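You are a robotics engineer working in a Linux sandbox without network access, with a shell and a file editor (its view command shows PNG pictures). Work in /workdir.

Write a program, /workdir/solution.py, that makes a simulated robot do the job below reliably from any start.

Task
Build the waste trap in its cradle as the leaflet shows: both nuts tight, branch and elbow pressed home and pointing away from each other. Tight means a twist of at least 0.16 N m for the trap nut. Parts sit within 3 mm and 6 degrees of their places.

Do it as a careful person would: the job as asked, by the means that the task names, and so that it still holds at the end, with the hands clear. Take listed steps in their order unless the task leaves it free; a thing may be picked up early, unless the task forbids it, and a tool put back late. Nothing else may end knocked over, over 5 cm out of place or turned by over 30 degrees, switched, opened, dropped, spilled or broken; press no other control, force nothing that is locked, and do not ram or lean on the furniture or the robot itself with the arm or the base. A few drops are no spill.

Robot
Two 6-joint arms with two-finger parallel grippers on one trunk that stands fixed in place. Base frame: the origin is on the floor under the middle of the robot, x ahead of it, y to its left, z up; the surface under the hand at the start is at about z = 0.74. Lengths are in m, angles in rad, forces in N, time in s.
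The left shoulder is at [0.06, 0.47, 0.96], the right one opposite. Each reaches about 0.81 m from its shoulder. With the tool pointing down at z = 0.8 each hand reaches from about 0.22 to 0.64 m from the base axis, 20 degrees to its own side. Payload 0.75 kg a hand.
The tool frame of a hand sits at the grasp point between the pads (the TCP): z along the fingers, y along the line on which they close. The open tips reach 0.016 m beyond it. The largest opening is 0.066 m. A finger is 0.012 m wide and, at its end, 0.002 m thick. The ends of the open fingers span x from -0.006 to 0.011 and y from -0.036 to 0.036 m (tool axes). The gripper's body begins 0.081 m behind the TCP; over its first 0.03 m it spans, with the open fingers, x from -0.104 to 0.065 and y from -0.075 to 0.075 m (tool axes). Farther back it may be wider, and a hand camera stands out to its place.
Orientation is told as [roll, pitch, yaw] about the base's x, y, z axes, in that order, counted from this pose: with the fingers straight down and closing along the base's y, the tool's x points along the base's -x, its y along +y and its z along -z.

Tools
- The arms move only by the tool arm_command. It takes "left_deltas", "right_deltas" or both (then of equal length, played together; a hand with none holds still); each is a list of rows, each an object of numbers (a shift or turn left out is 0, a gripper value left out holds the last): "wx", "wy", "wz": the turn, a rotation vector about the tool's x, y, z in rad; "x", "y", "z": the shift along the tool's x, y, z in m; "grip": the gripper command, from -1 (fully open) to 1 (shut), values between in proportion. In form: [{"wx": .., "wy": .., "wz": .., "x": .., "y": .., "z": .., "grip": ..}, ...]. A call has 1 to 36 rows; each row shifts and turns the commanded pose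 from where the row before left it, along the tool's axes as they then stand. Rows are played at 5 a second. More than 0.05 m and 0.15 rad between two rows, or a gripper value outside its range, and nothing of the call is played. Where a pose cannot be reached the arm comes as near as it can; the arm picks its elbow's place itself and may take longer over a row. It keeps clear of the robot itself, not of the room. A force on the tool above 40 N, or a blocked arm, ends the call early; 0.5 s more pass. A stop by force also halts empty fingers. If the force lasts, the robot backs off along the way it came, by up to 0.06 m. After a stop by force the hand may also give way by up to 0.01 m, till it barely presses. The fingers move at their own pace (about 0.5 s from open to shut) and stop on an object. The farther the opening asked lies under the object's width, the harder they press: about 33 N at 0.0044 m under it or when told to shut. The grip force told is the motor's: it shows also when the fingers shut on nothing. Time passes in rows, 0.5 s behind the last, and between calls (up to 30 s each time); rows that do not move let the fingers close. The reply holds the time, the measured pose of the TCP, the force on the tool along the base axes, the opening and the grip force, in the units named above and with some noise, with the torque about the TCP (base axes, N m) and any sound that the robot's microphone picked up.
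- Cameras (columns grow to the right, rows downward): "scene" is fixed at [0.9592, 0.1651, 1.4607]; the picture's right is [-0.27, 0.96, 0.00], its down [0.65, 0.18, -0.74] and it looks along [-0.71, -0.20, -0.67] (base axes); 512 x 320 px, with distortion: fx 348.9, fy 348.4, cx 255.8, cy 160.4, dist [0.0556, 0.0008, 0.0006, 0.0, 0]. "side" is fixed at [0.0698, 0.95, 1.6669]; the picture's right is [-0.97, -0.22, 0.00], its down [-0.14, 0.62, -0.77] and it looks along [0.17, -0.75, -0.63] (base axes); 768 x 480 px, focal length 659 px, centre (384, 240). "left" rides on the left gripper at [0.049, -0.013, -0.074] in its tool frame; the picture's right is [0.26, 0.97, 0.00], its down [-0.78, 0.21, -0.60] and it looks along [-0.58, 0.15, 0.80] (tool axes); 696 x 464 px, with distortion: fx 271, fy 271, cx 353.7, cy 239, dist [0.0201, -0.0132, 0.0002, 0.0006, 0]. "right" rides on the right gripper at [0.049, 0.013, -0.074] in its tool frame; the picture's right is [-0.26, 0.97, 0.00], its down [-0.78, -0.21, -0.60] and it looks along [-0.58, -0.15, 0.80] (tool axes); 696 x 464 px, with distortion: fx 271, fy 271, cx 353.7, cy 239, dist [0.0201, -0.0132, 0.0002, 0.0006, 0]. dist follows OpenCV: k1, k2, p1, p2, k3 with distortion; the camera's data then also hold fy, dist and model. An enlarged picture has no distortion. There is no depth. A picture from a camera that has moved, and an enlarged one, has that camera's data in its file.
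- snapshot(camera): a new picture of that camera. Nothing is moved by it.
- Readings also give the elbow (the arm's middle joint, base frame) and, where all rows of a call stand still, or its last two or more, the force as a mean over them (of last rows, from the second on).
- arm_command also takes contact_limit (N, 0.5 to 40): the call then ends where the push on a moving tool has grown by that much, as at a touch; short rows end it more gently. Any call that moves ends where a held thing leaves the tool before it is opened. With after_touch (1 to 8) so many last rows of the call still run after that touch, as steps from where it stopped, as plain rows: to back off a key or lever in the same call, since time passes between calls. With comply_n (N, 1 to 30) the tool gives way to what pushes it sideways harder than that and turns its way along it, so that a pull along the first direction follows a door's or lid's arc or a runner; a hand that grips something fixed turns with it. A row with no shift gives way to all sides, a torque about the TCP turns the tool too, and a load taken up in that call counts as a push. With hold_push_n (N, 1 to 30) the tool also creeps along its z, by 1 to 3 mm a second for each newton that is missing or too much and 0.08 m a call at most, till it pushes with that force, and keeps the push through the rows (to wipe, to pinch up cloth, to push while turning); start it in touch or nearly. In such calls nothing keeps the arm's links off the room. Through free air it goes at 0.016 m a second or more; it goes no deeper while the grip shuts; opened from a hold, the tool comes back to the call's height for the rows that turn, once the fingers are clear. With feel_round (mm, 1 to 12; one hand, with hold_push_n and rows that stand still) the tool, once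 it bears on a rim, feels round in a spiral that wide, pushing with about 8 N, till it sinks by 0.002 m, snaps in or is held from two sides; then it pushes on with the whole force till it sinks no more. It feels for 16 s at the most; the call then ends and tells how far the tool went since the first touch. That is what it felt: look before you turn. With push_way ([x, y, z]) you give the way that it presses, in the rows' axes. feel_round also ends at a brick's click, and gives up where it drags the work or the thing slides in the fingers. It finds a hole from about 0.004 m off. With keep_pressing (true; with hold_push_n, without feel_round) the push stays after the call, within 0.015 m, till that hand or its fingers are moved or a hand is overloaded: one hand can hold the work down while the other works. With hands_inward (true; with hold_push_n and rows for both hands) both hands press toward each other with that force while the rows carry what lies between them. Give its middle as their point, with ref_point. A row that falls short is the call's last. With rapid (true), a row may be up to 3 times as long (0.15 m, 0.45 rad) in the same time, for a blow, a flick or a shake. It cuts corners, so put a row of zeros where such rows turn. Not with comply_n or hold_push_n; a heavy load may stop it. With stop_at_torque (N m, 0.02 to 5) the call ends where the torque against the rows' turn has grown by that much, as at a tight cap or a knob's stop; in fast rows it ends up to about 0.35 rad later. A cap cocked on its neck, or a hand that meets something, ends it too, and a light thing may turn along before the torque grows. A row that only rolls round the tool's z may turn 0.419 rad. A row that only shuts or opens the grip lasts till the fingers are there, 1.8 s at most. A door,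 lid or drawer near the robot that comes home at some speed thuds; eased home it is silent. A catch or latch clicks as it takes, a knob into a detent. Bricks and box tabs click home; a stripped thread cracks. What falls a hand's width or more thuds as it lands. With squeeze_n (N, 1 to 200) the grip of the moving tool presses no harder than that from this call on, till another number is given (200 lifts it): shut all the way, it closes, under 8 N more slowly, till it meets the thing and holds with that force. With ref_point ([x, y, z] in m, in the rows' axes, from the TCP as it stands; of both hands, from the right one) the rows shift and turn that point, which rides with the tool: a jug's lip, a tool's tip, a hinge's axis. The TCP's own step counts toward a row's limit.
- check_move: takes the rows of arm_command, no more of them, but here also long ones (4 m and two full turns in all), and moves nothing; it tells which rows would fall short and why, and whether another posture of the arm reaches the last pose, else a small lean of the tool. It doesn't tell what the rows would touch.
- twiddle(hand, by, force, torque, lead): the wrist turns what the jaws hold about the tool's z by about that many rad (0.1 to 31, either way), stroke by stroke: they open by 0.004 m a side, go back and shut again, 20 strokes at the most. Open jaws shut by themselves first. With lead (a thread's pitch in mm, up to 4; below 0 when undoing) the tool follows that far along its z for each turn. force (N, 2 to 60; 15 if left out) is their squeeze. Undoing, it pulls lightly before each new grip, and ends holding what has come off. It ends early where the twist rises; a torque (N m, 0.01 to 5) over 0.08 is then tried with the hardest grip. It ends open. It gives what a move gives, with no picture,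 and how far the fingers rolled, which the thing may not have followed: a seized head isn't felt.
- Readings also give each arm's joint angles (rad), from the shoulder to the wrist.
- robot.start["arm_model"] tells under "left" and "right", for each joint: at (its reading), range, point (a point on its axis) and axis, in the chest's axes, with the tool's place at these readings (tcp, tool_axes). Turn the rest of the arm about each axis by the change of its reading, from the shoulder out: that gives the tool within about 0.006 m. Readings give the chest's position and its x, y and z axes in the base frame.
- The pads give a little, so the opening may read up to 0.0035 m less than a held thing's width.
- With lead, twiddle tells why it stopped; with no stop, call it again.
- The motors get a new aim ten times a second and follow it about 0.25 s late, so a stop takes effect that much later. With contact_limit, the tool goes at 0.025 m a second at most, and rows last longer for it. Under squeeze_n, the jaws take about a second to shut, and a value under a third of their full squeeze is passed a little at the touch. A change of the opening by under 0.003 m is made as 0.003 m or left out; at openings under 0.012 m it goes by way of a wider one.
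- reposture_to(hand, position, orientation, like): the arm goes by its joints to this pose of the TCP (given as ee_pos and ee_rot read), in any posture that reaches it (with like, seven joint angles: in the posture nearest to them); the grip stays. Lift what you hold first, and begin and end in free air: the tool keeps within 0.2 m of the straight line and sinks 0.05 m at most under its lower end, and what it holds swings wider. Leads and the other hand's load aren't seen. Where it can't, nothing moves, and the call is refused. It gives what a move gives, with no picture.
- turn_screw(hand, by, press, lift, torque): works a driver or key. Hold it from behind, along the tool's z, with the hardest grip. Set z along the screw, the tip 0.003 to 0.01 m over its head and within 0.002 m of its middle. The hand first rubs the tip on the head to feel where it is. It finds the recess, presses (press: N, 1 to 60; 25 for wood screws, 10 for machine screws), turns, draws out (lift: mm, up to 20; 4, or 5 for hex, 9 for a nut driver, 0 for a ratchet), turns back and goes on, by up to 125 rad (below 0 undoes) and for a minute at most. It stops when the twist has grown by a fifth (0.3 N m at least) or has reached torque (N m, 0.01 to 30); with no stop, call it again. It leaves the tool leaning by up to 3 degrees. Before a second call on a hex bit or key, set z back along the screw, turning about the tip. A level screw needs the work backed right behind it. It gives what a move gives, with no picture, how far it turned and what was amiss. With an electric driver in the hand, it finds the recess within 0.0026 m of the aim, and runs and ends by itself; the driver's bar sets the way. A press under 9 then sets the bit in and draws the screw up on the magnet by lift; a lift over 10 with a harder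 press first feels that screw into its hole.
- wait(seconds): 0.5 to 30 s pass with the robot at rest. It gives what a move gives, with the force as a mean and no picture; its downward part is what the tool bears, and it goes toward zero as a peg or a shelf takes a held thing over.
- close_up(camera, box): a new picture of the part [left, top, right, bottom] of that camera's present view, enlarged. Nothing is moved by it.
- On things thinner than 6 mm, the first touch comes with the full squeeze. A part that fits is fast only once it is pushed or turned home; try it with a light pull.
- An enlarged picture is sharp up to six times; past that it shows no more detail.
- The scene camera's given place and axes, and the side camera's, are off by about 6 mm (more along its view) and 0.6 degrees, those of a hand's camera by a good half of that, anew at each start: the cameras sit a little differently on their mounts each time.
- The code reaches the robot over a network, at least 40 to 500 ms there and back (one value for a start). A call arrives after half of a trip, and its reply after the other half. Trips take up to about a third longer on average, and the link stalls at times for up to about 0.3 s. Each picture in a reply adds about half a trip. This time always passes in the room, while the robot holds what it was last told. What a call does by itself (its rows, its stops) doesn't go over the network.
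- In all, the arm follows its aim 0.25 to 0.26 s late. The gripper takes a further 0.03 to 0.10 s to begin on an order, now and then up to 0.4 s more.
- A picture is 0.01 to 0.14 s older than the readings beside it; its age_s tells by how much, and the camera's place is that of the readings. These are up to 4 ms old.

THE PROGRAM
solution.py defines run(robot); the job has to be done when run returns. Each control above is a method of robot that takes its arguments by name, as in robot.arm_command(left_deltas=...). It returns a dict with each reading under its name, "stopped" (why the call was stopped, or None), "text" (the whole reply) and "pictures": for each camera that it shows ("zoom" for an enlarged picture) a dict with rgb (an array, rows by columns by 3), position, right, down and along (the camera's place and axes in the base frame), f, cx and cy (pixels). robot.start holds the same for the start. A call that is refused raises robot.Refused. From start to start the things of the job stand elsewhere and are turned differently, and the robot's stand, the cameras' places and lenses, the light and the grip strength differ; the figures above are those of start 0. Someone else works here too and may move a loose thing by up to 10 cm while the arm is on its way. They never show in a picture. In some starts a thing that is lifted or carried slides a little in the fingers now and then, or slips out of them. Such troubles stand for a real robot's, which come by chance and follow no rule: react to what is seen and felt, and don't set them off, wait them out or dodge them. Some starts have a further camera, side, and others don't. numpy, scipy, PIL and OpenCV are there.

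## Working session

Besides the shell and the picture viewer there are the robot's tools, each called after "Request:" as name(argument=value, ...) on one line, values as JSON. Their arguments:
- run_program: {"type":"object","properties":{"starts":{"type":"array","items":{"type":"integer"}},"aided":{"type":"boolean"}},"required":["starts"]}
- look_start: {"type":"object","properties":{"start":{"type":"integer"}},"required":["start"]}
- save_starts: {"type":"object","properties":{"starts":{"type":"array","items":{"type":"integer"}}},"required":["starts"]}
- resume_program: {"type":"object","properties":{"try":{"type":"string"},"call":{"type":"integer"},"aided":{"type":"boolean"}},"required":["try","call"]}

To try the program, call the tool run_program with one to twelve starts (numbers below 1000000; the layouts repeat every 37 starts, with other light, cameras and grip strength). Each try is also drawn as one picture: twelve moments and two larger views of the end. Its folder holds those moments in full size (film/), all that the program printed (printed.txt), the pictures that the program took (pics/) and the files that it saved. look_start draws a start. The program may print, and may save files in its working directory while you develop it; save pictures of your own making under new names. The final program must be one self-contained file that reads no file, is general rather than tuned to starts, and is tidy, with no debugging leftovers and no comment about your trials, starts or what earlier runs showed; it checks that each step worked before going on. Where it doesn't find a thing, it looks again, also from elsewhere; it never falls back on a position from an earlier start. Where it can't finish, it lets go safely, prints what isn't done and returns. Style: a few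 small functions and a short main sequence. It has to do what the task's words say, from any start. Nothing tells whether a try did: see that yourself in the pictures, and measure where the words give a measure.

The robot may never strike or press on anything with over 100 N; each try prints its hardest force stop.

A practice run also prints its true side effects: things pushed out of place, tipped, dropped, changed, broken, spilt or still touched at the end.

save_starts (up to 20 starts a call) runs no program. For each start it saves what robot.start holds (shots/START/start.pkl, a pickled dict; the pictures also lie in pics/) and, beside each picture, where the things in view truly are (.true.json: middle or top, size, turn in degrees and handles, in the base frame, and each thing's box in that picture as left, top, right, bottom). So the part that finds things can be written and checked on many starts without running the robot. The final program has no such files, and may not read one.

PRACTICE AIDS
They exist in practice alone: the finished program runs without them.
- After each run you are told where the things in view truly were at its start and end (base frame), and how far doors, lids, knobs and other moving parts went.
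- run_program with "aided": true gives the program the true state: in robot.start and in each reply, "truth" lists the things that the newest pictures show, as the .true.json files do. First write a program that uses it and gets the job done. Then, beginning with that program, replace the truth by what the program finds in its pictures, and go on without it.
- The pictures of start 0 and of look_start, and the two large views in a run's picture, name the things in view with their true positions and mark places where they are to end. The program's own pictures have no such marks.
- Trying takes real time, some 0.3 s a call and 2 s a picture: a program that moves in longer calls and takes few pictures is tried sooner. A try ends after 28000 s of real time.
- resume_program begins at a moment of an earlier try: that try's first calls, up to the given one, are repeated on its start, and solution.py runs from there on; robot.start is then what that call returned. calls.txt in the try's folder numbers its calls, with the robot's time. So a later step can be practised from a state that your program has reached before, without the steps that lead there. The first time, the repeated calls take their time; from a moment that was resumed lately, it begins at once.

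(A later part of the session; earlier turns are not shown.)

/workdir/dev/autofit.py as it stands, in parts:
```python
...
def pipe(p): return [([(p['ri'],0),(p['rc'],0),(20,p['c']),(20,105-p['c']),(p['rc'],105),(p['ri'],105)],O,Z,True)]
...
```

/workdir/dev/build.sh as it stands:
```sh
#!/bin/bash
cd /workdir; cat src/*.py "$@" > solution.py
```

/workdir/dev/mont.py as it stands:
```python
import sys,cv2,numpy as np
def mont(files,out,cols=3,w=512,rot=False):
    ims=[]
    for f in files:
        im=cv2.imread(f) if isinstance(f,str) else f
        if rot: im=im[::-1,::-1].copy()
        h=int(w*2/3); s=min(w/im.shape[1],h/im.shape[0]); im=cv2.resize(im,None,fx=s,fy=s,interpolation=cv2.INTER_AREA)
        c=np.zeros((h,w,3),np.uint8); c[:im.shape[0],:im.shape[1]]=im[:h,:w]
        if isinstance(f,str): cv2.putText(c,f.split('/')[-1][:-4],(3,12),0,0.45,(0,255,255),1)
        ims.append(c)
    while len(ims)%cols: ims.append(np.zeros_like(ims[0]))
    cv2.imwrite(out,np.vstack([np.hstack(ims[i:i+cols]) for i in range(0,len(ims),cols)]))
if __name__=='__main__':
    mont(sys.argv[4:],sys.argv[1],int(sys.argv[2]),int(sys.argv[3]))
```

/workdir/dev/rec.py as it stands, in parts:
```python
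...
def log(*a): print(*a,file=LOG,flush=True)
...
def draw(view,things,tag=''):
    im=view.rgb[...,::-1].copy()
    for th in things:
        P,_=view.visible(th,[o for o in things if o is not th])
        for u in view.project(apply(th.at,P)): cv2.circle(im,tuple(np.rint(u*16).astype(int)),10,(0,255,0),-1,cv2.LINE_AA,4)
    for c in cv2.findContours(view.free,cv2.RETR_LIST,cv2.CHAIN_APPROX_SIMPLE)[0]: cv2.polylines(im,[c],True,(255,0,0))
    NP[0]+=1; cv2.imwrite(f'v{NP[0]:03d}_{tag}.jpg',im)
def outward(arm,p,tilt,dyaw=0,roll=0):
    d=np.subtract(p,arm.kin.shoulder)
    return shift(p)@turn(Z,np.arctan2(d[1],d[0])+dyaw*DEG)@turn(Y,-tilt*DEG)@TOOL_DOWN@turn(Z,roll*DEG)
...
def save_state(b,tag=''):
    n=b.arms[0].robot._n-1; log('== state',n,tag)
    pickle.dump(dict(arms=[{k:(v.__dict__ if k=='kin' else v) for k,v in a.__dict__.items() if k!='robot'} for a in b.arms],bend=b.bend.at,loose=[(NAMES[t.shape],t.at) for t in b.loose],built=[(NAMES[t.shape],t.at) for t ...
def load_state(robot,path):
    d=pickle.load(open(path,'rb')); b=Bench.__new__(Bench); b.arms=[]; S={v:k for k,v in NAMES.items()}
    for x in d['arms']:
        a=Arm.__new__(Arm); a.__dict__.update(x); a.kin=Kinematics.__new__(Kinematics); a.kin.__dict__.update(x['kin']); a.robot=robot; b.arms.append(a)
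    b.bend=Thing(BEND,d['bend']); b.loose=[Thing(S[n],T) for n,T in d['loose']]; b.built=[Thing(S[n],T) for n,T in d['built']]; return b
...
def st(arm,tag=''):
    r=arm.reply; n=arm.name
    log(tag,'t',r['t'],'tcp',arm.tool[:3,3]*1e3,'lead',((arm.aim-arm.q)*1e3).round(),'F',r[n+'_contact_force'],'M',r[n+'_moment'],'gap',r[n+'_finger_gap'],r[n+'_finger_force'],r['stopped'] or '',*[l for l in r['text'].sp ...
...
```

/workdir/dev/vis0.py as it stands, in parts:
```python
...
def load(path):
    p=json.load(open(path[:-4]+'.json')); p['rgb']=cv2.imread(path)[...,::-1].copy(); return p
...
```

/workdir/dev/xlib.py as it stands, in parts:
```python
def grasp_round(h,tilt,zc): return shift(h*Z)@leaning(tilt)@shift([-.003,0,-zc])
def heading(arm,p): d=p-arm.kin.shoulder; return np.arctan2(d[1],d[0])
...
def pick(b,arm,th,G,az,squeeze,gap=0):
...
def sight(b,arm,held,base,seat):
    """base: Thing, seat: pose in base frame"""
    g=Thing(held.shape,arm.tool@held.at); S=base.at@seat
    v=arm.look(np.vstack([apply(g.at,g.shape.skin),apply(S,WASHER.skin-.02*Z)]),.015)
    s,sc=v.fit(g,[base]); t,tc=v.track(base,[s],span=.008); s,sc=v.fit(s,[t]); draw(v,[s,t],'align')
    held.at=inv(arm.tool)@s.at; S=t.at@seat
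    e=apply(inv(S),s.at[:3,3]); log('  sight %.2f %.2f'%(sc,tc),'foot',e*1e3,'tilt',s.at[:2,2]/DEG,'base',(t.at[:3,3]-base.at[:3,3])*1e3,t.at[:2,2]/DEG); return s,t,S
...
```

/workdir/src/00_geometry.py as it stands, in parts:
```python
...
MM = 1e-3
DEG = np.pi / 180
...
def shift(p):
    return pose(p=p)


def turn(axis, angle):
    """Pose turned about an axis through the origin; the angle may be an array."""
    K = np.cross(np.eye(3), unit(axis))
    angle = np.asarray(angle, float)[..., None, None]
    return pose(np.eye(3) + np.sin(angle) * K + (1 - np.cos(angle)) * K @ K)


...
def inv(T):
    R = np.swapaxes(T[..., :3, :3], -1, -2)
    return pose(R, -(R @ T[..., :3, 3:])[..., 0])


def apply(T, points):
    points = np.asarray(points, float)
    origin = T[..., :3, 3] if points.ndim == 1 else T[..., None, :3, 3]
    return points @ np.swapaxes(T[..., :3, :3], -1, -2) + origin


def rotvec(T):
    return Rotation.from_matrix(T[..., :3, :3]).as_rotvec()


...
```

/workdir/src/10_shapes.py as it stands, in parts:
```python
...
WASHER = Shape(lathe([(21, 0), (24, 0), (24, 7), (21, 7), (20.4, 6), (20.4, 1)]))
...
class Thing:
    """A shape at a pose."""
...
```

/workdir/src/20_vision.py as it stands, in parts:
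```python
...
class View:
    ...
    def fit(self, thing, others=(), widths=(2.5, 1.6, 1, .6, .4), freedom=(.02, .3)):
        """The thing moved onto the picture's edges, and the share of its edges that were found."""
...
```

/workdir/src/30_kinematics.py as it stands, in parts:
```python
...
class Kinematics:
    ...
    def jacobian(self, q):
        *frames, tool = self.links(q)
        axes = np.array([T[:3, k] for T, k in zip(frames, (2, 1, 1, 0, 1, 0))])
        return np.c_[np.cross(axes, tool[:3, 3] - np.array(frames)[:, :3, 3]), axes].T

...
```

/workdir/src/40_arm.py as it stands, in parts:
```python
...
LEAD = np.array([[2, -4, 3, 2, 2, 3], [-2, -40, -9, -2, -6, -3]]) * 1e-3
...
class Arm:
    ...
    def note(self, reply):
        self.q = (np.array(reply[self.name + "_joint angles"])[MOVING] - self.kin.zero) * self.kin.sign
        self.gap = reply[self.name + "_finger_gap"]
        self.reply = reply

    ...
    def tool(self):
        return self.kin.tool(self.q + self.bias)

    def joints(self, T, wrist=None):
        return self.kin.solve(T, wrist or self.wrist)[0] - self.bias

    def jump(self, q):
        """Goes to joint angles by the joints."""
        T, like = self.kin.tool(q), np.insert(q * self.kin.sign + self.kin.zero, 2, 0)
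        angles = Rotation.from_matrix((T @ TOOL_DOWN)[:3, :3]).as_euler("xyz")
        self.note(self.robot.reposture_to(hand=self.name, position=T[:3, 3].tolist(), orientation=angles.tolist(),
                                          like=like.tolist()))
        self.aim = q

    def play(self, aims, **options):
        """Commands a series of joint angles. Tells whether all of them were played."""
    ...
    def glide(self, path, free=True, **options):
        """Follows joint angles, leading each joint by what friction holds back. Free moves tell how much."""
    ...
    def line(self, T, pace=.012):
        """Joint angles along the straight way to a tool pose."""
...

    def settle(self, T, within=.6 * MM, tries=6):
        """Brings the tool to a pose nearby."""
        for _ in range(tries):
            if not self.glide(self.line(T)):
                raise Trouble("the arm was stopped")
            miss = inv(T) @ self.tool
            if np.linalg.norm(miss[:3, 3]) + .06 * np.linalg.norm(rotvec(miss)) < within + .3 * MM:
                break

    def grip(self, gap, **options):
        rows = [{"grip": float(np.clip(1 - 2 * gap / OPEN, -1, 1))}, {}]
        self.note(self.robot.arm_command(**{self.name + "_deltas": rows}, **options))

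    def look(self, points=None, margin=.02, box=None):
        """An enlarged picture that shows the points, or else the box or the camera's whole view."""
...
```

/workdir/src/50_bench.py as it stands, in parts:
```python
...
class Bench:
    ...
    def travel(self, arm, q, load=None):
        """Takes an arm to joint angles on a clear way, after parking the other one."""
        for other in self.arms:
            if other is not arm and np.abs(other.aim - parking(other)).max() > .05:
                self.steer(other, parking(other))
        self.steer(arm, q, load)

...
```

View /workdir/pics/a.png

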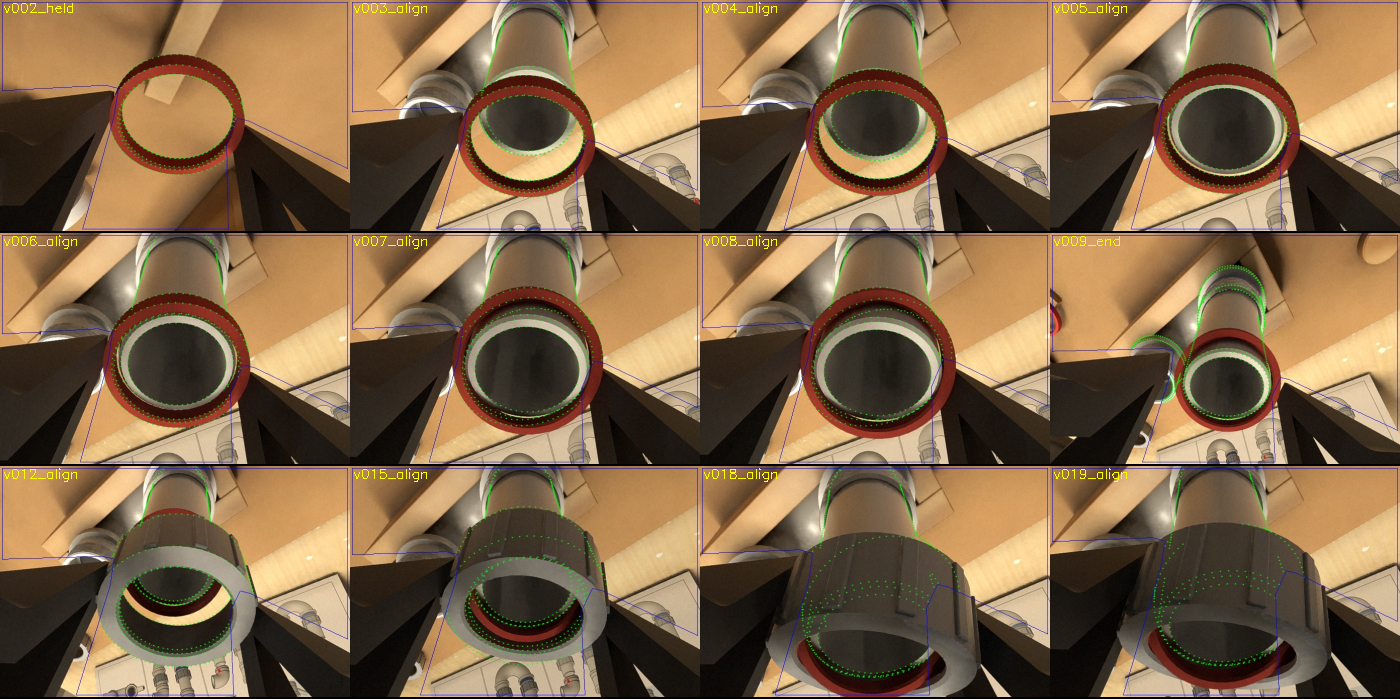

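```bash
cd /workdir
cat > dev/x5.py <<'E'
@guard
def run(robot):
    b=load_state(robot,'/workdir/runs/016_start0/state69.pkl'); arm=b.arms[0]; arm.lead=LEAD.copy()
    T=outward(arm,[.40,.045,1.0],10); b.travel(arm,arm.joints(T,1))
    def show(tag): r=arm.reply; log(tag,((arm.tool[:3,3]-T[:3,3])*1e3).round(1),((arm.aim-arm.q)*1e3).round().astype(int),r['left_moment'],r['left_contact_force'])
    arm.play([arm.aim+[0,-.022,-.003,0,0,0]]); show('mid')
    for k in range(6): arm.note(robot.arm_command(left_deltas=[{}])); show('zero')
    for k in range(2): arm.note(robot.arm_command(left_deltas=[{}]*5)); show('zero5')
    for k in range(3): arm.note(robot.arm_command(left_deltas=[{'grip':-.8-.2*(k%2)}])); show('grip')
    for k in range(6): arm.note(robot.arm_command(left_deltas=[{'x':1e-5*(-1)**k}])); show('10um')
    for k in range(6): arm.note(robot.arm_command(left_deltas=[{'x':2e-4*(-1)**k}])); show('.2mm')
    for k in range(4): arm.jump(arm.aim); show('jump')
    for k in range(10): arm.play([arm.aim+[0,0,0,0,.002,0]]); show('J5')
    for k in range(10): arm.jump(arm.aim-[0,0,0,0,.002,0]); show('J5 jump')
E
dev/build.sh dev/rec.py dev/xlib.py dev/x5.py
```

```text
(no output)
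```

Request:
resume_program(try="016_start0", call=69)

```text
start 0: the program ran to its end; ended at 120 s after 49 calls; force stops 0; side effects: none; picture: runs/019_start0/film.png
truly, at the start (base frame, m): long pipe middle [0.421, 0.192, 0.81], turned -56.0 degrees; sealing washer middle [0.29, 0.15, 0.771], turned -90.0 degrees; short pipe middle [0.231, -0.214, 0.794], turned 109.0 degrees; sealing washer middle [0.29, -0.15, 0.771], turned -90.0 degrees; trap nut middle [0.261, 0.258, 0.769], turned 30.0 degrees; appliance branch middle [0.224, 0.03, 0.777], turned 43.0 degrees; trap nut middle [0.488, -0.234, 0.769], turned -174.0 degrees; outlet elbow middle [0.327, -0.232, 0.782], turned 158.0 degrees; trap bend middle [0.4, 0.0, 0.811], turned -90.0 degrees; waste trap board middle [0.36, 0.0, 0.782], turned -90.0 degrees; leaflet middle [0.686, -0.085, 0.873], turned -96.0 degrees
truly, at the end (base frame, m): long pipe middle [0.399, 0.045, 0.885], turned -65.0 degrees; sealing washer middle [0.29, 0.15, 0.771], turned -90.0 degrees; short pipe middle [0.231, -0.214, 0.794], turned 109.0 degrees; sealing washer middle [0.29, -0.15, 0.771], turned -90.0 degrees; trap nut middle [0.261, 0.258, 0.769], turned 30.0 degrees; appliance branch middle [0.224, 0.03, 0.777], turned 43.0 degrees; trap nut middle [0.488, -0.234, 0.769], turned -174.0 degrees; outlet elbow middle [0.327, -0.232, 0.782], turned 158.0 degrees; trap bend middle [0.4, 0.0, 0.811], turned -89.0 degrees; waste trap board middle [0.36, 0.0, 0.782], turned -90.0 degrees; leaflet middle [0.686, -0.085, 0.873], turned -96.0 degrees
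```

```bash
cd /workdir && d=$(ls -d runs/* | tail -1); echo $d; cat $d/log.txt
```

```text
runs/019_start0
mid [ 0.1  1.5 -5. ] [ -2 -27  -9   2  -1  -1] [-0.24, -0.28, 0.0] [-7.1, 9.1, -6.1]
zero [-0.1  1.4 -5. ] [ -2 -27  -9   3  -1  -1] [-0.22, -0.27, -0.01] [-6.8, 7.3, -6.1]
zero [-0.1  1.4 -5. ] [ -2 -27  -9   3  -1  -1] [-0.11, -0.19, -0.02] [-1.6, 2.5, -2.9]
zero [ 0.2  1.1 -4.4] [ -2 -27  -7   3  -1  -1] [-0.09, -0.18, -0.02] [-1.4, 1.2, -2.9]
zero [ 0.2  1.1 -4.4] [ -2 -27  -7   3  -1  -1] [-0.11, -0.17, -0.03] [-0.7, 0.8, -2.2]
zero [ 0.2  1.1 -4.4] [ -2 -27  -7   3  -1  -1] [-0.08, -0.16, -0.03] [-0.7, 0.4, -2.2]
zero [ 0.2  1.1 -4.4] [ -2 -27  -7   3  -1  -1] [-0.12, -0.14, 0.0] [0.3, 1.4, -2.6]
zero5 [ 0.2  1.1 -4.4] [ -2 -27  -7   3  -1  -1] [-0.09, -0.12, 0.03] [0.3, -0.6, -1.0]
zero5 [ 0.2  1.1 -4.4] [ -2 -27  -7   3  -1  -1] [-0.04, -0.16, -0.02] [0.1, -0.1, -1.7]
grip [ 0.6  1.  -3.7] [  0 -27  -5  -4  -1  -1] [-0.29, -0.16, -0.03] [-3.4, 4.4, -4.2]
grip [-0.2  0.8 -3.3] [  0 -25  -7   0  -1  -1] [0.3, 0.19, 0.04] [7.1, -7.9, 3.3]
grip [-0.7  0.5 -3.3] [  0 -25  -7   3  -1  -1] [0.34, 0.16, 0.04] [6.2, -8.2, 4.0]
10um [-0.7  0.5 -3.3] [  0 -25  -7   3  -1  -1] [0.3, 0.16, 0.06] [6.3, -8.5, 3.3]
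10um [-0.7  0.5 -3.3] [  0 -25  -7   3  -1  -1] [0.31, 0.13, 0.06] [6.2, -7.7, 2.6]
10um [-0.7  0.5 -3.3] [  0 -25  -7   3  -1  -1] [0.27, 0.11, 0.03] [4.5, -7.9, 3.2]
10um [-0.5  0.1 -3.2] [  0 -25  -7   3   1  -1] [0.32, 0.13, 0.0] [4.9, -6.3, 3.4]
10um [-0.7  0.4 -3.9] [  0 -25  -9   3   1  -1] [0.25, 0.12, 0.05] [4.6, -5.4, 2.4]
10um [-0.7  0.4 -3.9] [  0 -25  -9   3   1  -1] [0.26, 0.1, 0.03] [4.3, -6.1, 2.0]
.2mm [-0.7  0.4 -3.9] [  0 -25  -9   3   1  -1] [0.23, 0.08, 0.03] [3.0, -6.2, 2.0]
.2mm [-0.7  0.4 -3.9] [  0 -25  -9   3   1  -1] [0.07, 0.13, -0.01] [6.4, -7.5, 2.3]
.2mm [ 0.1  1.1 -3.9] [  0 -25  -9  -2   1  -1] [-0.22, -0.07, -0.02] [1.1, -2.1, -1.1]
.2mm [-0.4  1.7 -4. ] [  0 -25  -9  -2  -3  -1] [-0.31, -0.17, -0.02] [-6.3, 9.7, -6.4]
.2mm [-0.2  1.4 -3.3] [  0 -25  -7  -2  -3  -1] [-0.21, -0.08, -0.06] [-1.6, 2.9, -3.2]
.2mm [-0.2  1.4 -3.3] [  0 -25  -7  -2  -3  -1] [-0.03, 0.09, 0.0] [2.1, -2.4, -0.4]
jump [-0.2  1.4 -3.3] [  0 -25  -7  -2  -3  -1] [-0.23, -0.1, -0.01] [-5.8, 9.0, -6.2]
jump [-0.2  1.4 -3.3] [  0 -25  -7  -2  -3  -1] [-0.21, -0.09, -0.05] [-5.6, 8.4, -5.8]
jump [ 0.   1.1 -2.7] [  0 -25  -5  -2  -3  -1] [-0.23, -0.1, -0.03] [-5.9, 7.1, -5.5]
jump [ 0.   1.1 -2.7] [  0 -25  -5  -2  -3  -1] [-0.2, -0.06, -0.04] [-5.1, 6.6, -5.4]
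J5 [ 0.   1.1 -2.7] [  0 -25  -5  -2  -1  -1] [-0.18, -0.06, -0.02] [-3.9, 6.8, -5.1]
J5 [-0.3  1.6 -2.8] [  0 -25  -5  -2  -2  -1] [-0.26, -0.26, -0.03] [-7.4, 8.8, -6.3]
J5 [-0.1  1.3 -2.1] [  0 -25  -3  -2   0  -1] [-0.16, -0.15, -0.02] [-2.6, 4.2, -1.6]
J5 [-0.4  1.6 -1.7] [  0 -23  -5  -2   2  -1] [0.1, 0.0, 0.01] [8.7, -10.5, 3.8]
J5 [-0.4  1.6 -1.7] [  0 -23  -5  -2   4  -1] [-0.15, -0.17, -0.02] [5.5, -5.3, 2.5]
J5 [-0.4  1.6 -1.7] [  0 -23  -5  -2   6  -1] [-0.17, -0.19, -0.05] [4.1, -5.0, 1.0]
J5 [-0.9  2.3 -3.3] [  0 -23 -10  -2   8  -1] [-0.13, -0.13, -0.03] [2.8, -4.0, -0.5]
J5 [-1.6  3.1 -3.2] [  0 -23  -9  -2   4  -1] [-0.25, -0.25, -0.02] [-2.6, 4.3, -4.1]
J5 [-1.6  3.1 -3.2] [  0 -23  -9  -2   6  -1] [-0.22, -0.23, 0.01] [-2.3, 3.6, -3.6]
J5 [-1.7  3.3 -3.2] [  0 -23  -9  -2   7  -1] [-0.2, -0.2, 0.02] [-0.2, -0.3, -2.0]
J5 jump [-1.7  3.3 -3.2] [  0 -23  -9  -2   5  -1] [-0.17, -0.17, -0.01] [1.1, -1.3, -1.3]
J5 jump [-1.9  3.6 -3.3] [  0 -23  -9  -2   1  -1] [-0.26, -0.25, 0.0] [-6.6, 8.4, -5.7]
J5 jump [-1.7  3.3 -2.6] [  0 -23  -7  -2  -1  -1] [-0.23, -0.24, -0.02] [-5.4, 7.5, -5.2]
J5 jump [-1.6  3.2 -1.1] [  0 -23  -2  -2  -7  -1] [-0.25, -0.2, -0.01] [-7.7, 11.2, -7.0]
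J5 jump [-1.8  2.1 -1. ] [  0 -23  -2   2  -5  -1] [0.3, 0.15, 0.04] [4.0, -6.7, 3.4]
J5 jump [-1.8  2.1 -1. ] [  0 -23  -2   2  -7  -1] [0.33, 0.15, 0.01] [4.6, -6.0, 2.9]
J5 jump [-1.8  2.1 -1. ] [  0 -23  -2   2  -9  -1] [0.08, -0.03, 0.05] [-6.9, 9.4, -4.6]
J5 jump [-1.8  2.1 -1. ] [  0 -23  -2   2 -11  -1] [0.03, -0.09, -0.02] [-6.7, 9.2, -4.9]
J5 jump [-0.3  0.9 -0.7] [  0 -23  -2   0  -4  -1] [0.26, 0.28, -0.01] [8.8, -9.5, 5.2]
J5 jump [-0.   1.2 -0.7] [  0 -23  -2  -2  -6  -1] [0.08, 0.12, -0.05] [1.8, -3.7, 1.0]
```

```bash
cd /workdir && python3 - <<'E'
p='src/40_arm.py'; s=open(p).read()
s=s.replace('''    def settle(self''','''    def nudge(self, T, point):
        """A small move toward a pose, exact for a point on the load. The sticky shoulder stays still."""
        change, J = T @ inv(self.tool), self.kin.jacobian(self.q + self.bias)
        J[:3] += np.cross(J[3:].T, point - self.tool[:3, 3]).T
        weights = np.array([1, 1, .6, .04, .04, .04])
        miss = np.r_[apply(change, point) - point, rotvec(change)]
        aim = self.aim + np.linalg.lstsq(weights[:, None] * J * [1, 0, 1, 1, 1, 1], weights * miss)[0]
        aim[1] = self.q[1] + self.lead[:, 1].mean()
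        return self.play([aim, aim])

    def settle(self''')
open(p,'w').write(s)
E
cat >> dev/xlib.py <<'E'
def find_ring(b,arm,pipe,shape=WASHER):
    L=pipe.shape.high[2]-.004
    v=arm.look(apply(pipe.at,pipe.shape.skin),.012); p,_=v.fit(pipe,[b.bend])
    r=[v.fit(Thing(shape,p.at@shift(h*Z)),[b.bend,p],freedom=(.004,.3)) for h in np.arange(.03,L+.004,.005)]
    s,sc=max(r,key=lambda x:x[1]); draw(v,[s,p,b.bend],'ring'); log('RING %.2f'%sc,apply(inv(p.at),s.at[:3,3])*1e3,s.at[:2,2]/DEG); return s
E
cat > dev/x6.py <<'E'
@guard
def run(robot):
    b=load_state(robot,'/workdir/runs/016_start0/state69.pkl'); arm=b.arms[0]; pipe=b.built[0]; arm.lead=LEAD.copy()
    th=[t for t in b.loose if t.shape is WASHER and t.at[1,3]>0][0]; G=grasp_round(.0035,15*DEG,.009)
    held=pick(b,arm,th,G,-80*DEG,200,.047)
    seat=shift(.105*Z); S=pipe.at@seat; T0=shift(S[:3,3]+.015*Z)@turn(Z,heading(arm,S[:3,3]))@G
    b.travel(arm,arm.joints(T0,1),held)
    for trial in range(4):
        for k in range(9):
            s,t,S=sight(b,arm,held,pipe,seat); e=apply(inv(S),s.at[:3,3])
            if np.hypot(*e[:2])<.0007 and e[2]<.003: break
            T=shift(S[:3,3]+(.005 if e[2]>.009 else .0015)*Z-s.at[:3,3])@arm.tool
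            arm.glide(arm.line(T,.004)) if e[2]>.009 else arm.nudge(T,s.at[:3,3])
        b.held=held
        if trial==0: save_state(b)
        arm.grip(.056); arm.note(robot.wait(seconds=1)); s=find_ring(b,arm,pipe)
        T=shift(s.middle-.0035*Z)@turn(Z,heading(arm,S[:3,3]))@G; arm.settle(T,1.5*MM); arm.grip(.047); held=Thing(WASHER,inv(arm.tool)@s.at)
        arm.glide(arm.line(T0,.004)); st(arm,'up')
E
dev/build.sh dev/rec.py dev/xlib.py dev/x6.py
```

```text
(no output)
```

Request:
resume_program(try="016_start0", call=69)

```text
start 0: the program ran to its end; ended at 230 s after 127 calls; force stops 0; side effects: none; picture: runs/020_start0/film.png
truly, at the start (base frame, m): long pipe middle [0.421, 0.192, 0.81], turned -56.0 degrees; sealing washer middle [0.29, 0.15, 0.771], turned -90.0 degrees; short pipe middle [0.231, -0.214, 0.794], turned 109.0 degrees; sealing washer middle [0.29, -0.15, 0.771], turned -90.0 degrees; trap nut middle [0.261, 0.258, 0.769], turned 30.0 degrees; appliance branch middle [0.224, 0.03, 0.777], turned 43.0 degrees; trap nut middle [0.488, -0.234, 0.769], turned -174.0 degrees; outlet elbow middle [0.327, -0.232, 0.782], turned 158.0 degrees; trap bend middle [0.4, 0.0, 0.811], turned -90.0 degrees; waste trap board middle [0.36, 0.0, 0.782], turned -90.0 degrees; leaflet middle [0.686, -0.085, 0.873], turned -96.0 degrees
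truly, at the end (base frame, m): long pipe middle [0.401, 0.046, 0.885], turned -66.0 degrees; sealing washer middle [0.292, 0.15, 0.771], turned -92.0 degrees; short pipe middle [0.231, -0.214, 0.794], turned 109.0 degrees; sealing washer middle [0.29, -0.15, 0.771], turned -90.0 degrees; trap nut middle [0.261, 0.258, 0.769], turned 30.0 degrees; appliance branch middle [0.224, 0.03, 0.778], turned 43.0 degrees; trap nut middle [0.488, -0.234, 0.769], turned -174.0 degrees; outlet elbow middle [0.327, -0.232, 0.782], turned 158.0 degrees; trap bend middle [0.4, 0.001, 0.811], turned -90.0 degrees; waste trap board middle [0.36, 0.0, 0.782], turned -90.0 degrees; leaflet middle [0.686, -0.085, 0.873], turned -96.0 degrees
```

```bash
cd /workdir && d=$(ls -d runs/* | tail -1); echo $d; cut -c1-75 $d/log.txt;  python3 dev/mont.py pics/a.png 4 350 $d/v*ring.jpg
```

```text
runs/020_start0
pick 0.9290184936683727 [ 4.8  -0.33  1.28] [-0.03 -0.07 57.3 ]
at t 89.3 tcp [294.97 150.21 782.66] lead [  2. -37.   2.  -8.  -3.   6.] F
shut t 90.5 tcp [295.99 150.8  783.54] lead [ -4. -35.   2.   5.  -6. -10.]
held 0.1959596683290319 [-0.66 -2.87  5.49] [ 2.84 -1.37 14.01] [ -5.26   0
  sight 0.33 0.85 foot [-0.89 -0.88 12.54] tilt [-18.38  21.16] base [0.32 
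  sight 0.30 0.86 foot [ 9.94 -2.22 -7.24] tilt [-24.7   -6.91] base [-0.37
  sight 0.71 0.87 foot [  9.95  -7.32 -21.  ] tilt [-0.85 -5.91] base [ 0.7
  sight 0.72 0.89 foot [ 13.13  -8.77 -28.1 ] tilt [ 2.3  -3.72] base [ 0.3
  sight 0.93 0.88 foot [ 15.85 -10.14 -36.68] tilt [ 2.41 -2.46] base [ 1.1
  sight 0.67 0.86 foot [  9.55  -7.37 -31.13] tilt [ 3.23 -8.42] base [ 1.1
  sight 0.66 0.85 foot [ 11.23  -8.37 -36.26] tilt [ 3.05 -8.38] base [2.11
  sight 0.64 0.82 foot [ 13.82  -9.77 -42.46] tilt [ -4.1  -11.23] base [0.
  sight 0.63 0.81 foot [ 11.86 -10.13 -40.08] tilt [ -3.34 -12.53] base [0.
STOP None ['left hand out of reach, approached as far as the arm can: row 1
== state 32 
RING 0.57 [ 0.35 -0.55 32.65] [ 5.05 -2.48]
up t 129.3 tcp [401.98  41.56 967.4 ] lead [ -1. -50. -11.  -1.   5.  -5.] 
  sight 0.33 0.86 foot [-6.34 -2.47 17.35] tilt [13.61  5.77] base [ 0.09  
  sight 0.72 0.88 foot [ 13.2   -8.06 -23.14] tilt [-5.38 -1.38] base [1.44
  sight 0.89 0.86 foot [ 12.84  -9.23 -29.42] tilt [ 1.77 -1.77] base [ 1.6
  sight 0.71 0.87 foot [  9.52  -7.75 -28.55] tilt [ 3.78 -5.61] base [1.45
  sight 0.94 0.84 foot [ 14.63 -10.29 -42.49] tilt [ 2.52 -2.9 ] base [1.67
  sight 0.94 0.83 foot [ 17.31 -12.58 -51.07] tilt [ 2.6  -2.89] base [2.02
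  sight 0.70 0.83 foot [ 19.44 -15.1  -59.08] tilt [ 1.03 -5.24] base [1.66
STOP None ['left hand out of reach, approached as far as the arm can: row 2
  sight 0.53 0.78 foot [ 15.83 -14.65 -57.48] tilt [-0.79 -0.4 ] base [1.85
STOP None ['left hand out of reach, approached as far as the arm can: row 1
  sight 0.00 0.82 foot [  8.21  -8.39 -60.81] tilt [-1.32  2.55] base [2.24
STOP None ['left hand out of reach, approached as far as the arm can: row 1
RING 0.65 [-0.51 -0.4  30.56] [ 5.38 -4.85]
up t 161.9 tcp [402.34  44.66 967.74] lead [ -2. -43. -23.  -3.   9.   3.] 
  sight 0.33 0.86 foot [-3.73 -3.45 12.4 ] tilt [9.8  4.94] base [ 0.63  1.
  sight 0.56 0.88 foot [ 16.98 -10.41 -25.99] tilt [-13.02   2.73] base [0.
  sight 0.88 0.87 foot [ 12.67  -9.08 -31.01] tilt [-1.41  0.56] base [ 1.5
  sight 0.72 0.87 foot [ 10.3   -8.06 -29.75] tilt [ 4.17 -5.77] base [ 2.1
  sight 0.69 0.85 foot [ 11.11  -8.37 -34.7 ] tilt [ 4.64 -6.1 ] base [ 2.1
  sight 0.94 0.85 foot [ 17.53 -13.13 -51.61] tilt [ 2.36 -3.18] base [2.51
  sight 0.68 0.82 foot [ 15.18 -12.43 -47.21] tilt [ 2.29 -8.65] base [0.38
  sight 0.62 0.79 foot [ 11.16  -9.14 -37.78] tilt [  0.97 -11.83] base [1.
STOP None ['left hand out of reach, approached as far as the arm can: row 1
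  sight 0.61 0.79 foot [ 13.49 -12.41 -43.84] tilt [  2.1  -10.19] base [2.
STOP None ['left hand out of reach, approached as far as the arm can: row 1
RING 0.59 [-3.07  0.35 30.57] [15.36 -4.65]
up t 196.2 tcp [402.82  43.74 968.73] lead [ -4. -45. -13.   0.  -1.  -8.] 
  sight 0.32 0.87 foot [-6.01 -2.08 17.59] tilt [13.86  5.9 ] base [ 0.83  
  sight 0.53 0.88 foot [ 14.96  -9.71 -23.25] tilt [-11.56   4.83] base [ 1
  sight 0.91 0.87 foot [ 13.33  -9.34 -31.63] tilt [ 1.74 -2.23] base [1.66
  sight 0.71 0.87 foot [ 10.03  -7.56 -29.75] tilt [ 4.11 -5.92] base [ 1.9
  sight 0.93 0.84 foot [ 15.49 -10.68 -43.84] tilt [ 2.09 -3.05] base [ 2.8
  sight 0.95 0.84 foot [ 17.52 -12.51 -53.06] tilt [ 2.91 -3.3 ] base [ 2.3
  sight 0.77 0.82 foot [ 21.34 -17.04 -63.1 ] tilt [ 1.05 -4.63] base [0.9 
STOP None ['left hand out of reach, approached as far as the arm can: row 2
  sight 0.41 0.78 foot [ 12.5  -12.19 -54.  ] tilt [-0.46 -0.61] base [1.69
STOP None ['left hand out of reach, approached as far as the arm can: row 1
  sight 0.00 0.79 foot [ 11.56  -7.6  -65.82] tilt [-3.91 -0.66] base [2.43
STOP None ['left hand out of reach, approached as far as the arm can: row 1
RING 0.57 [ 0.45 -2.41 39.9 ] [-2.9  -1.05]
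up t 229.6 tcp [401.66  43.44 965.65] lead [ -2. -39. -24.   1.  11.  -3.] 
```

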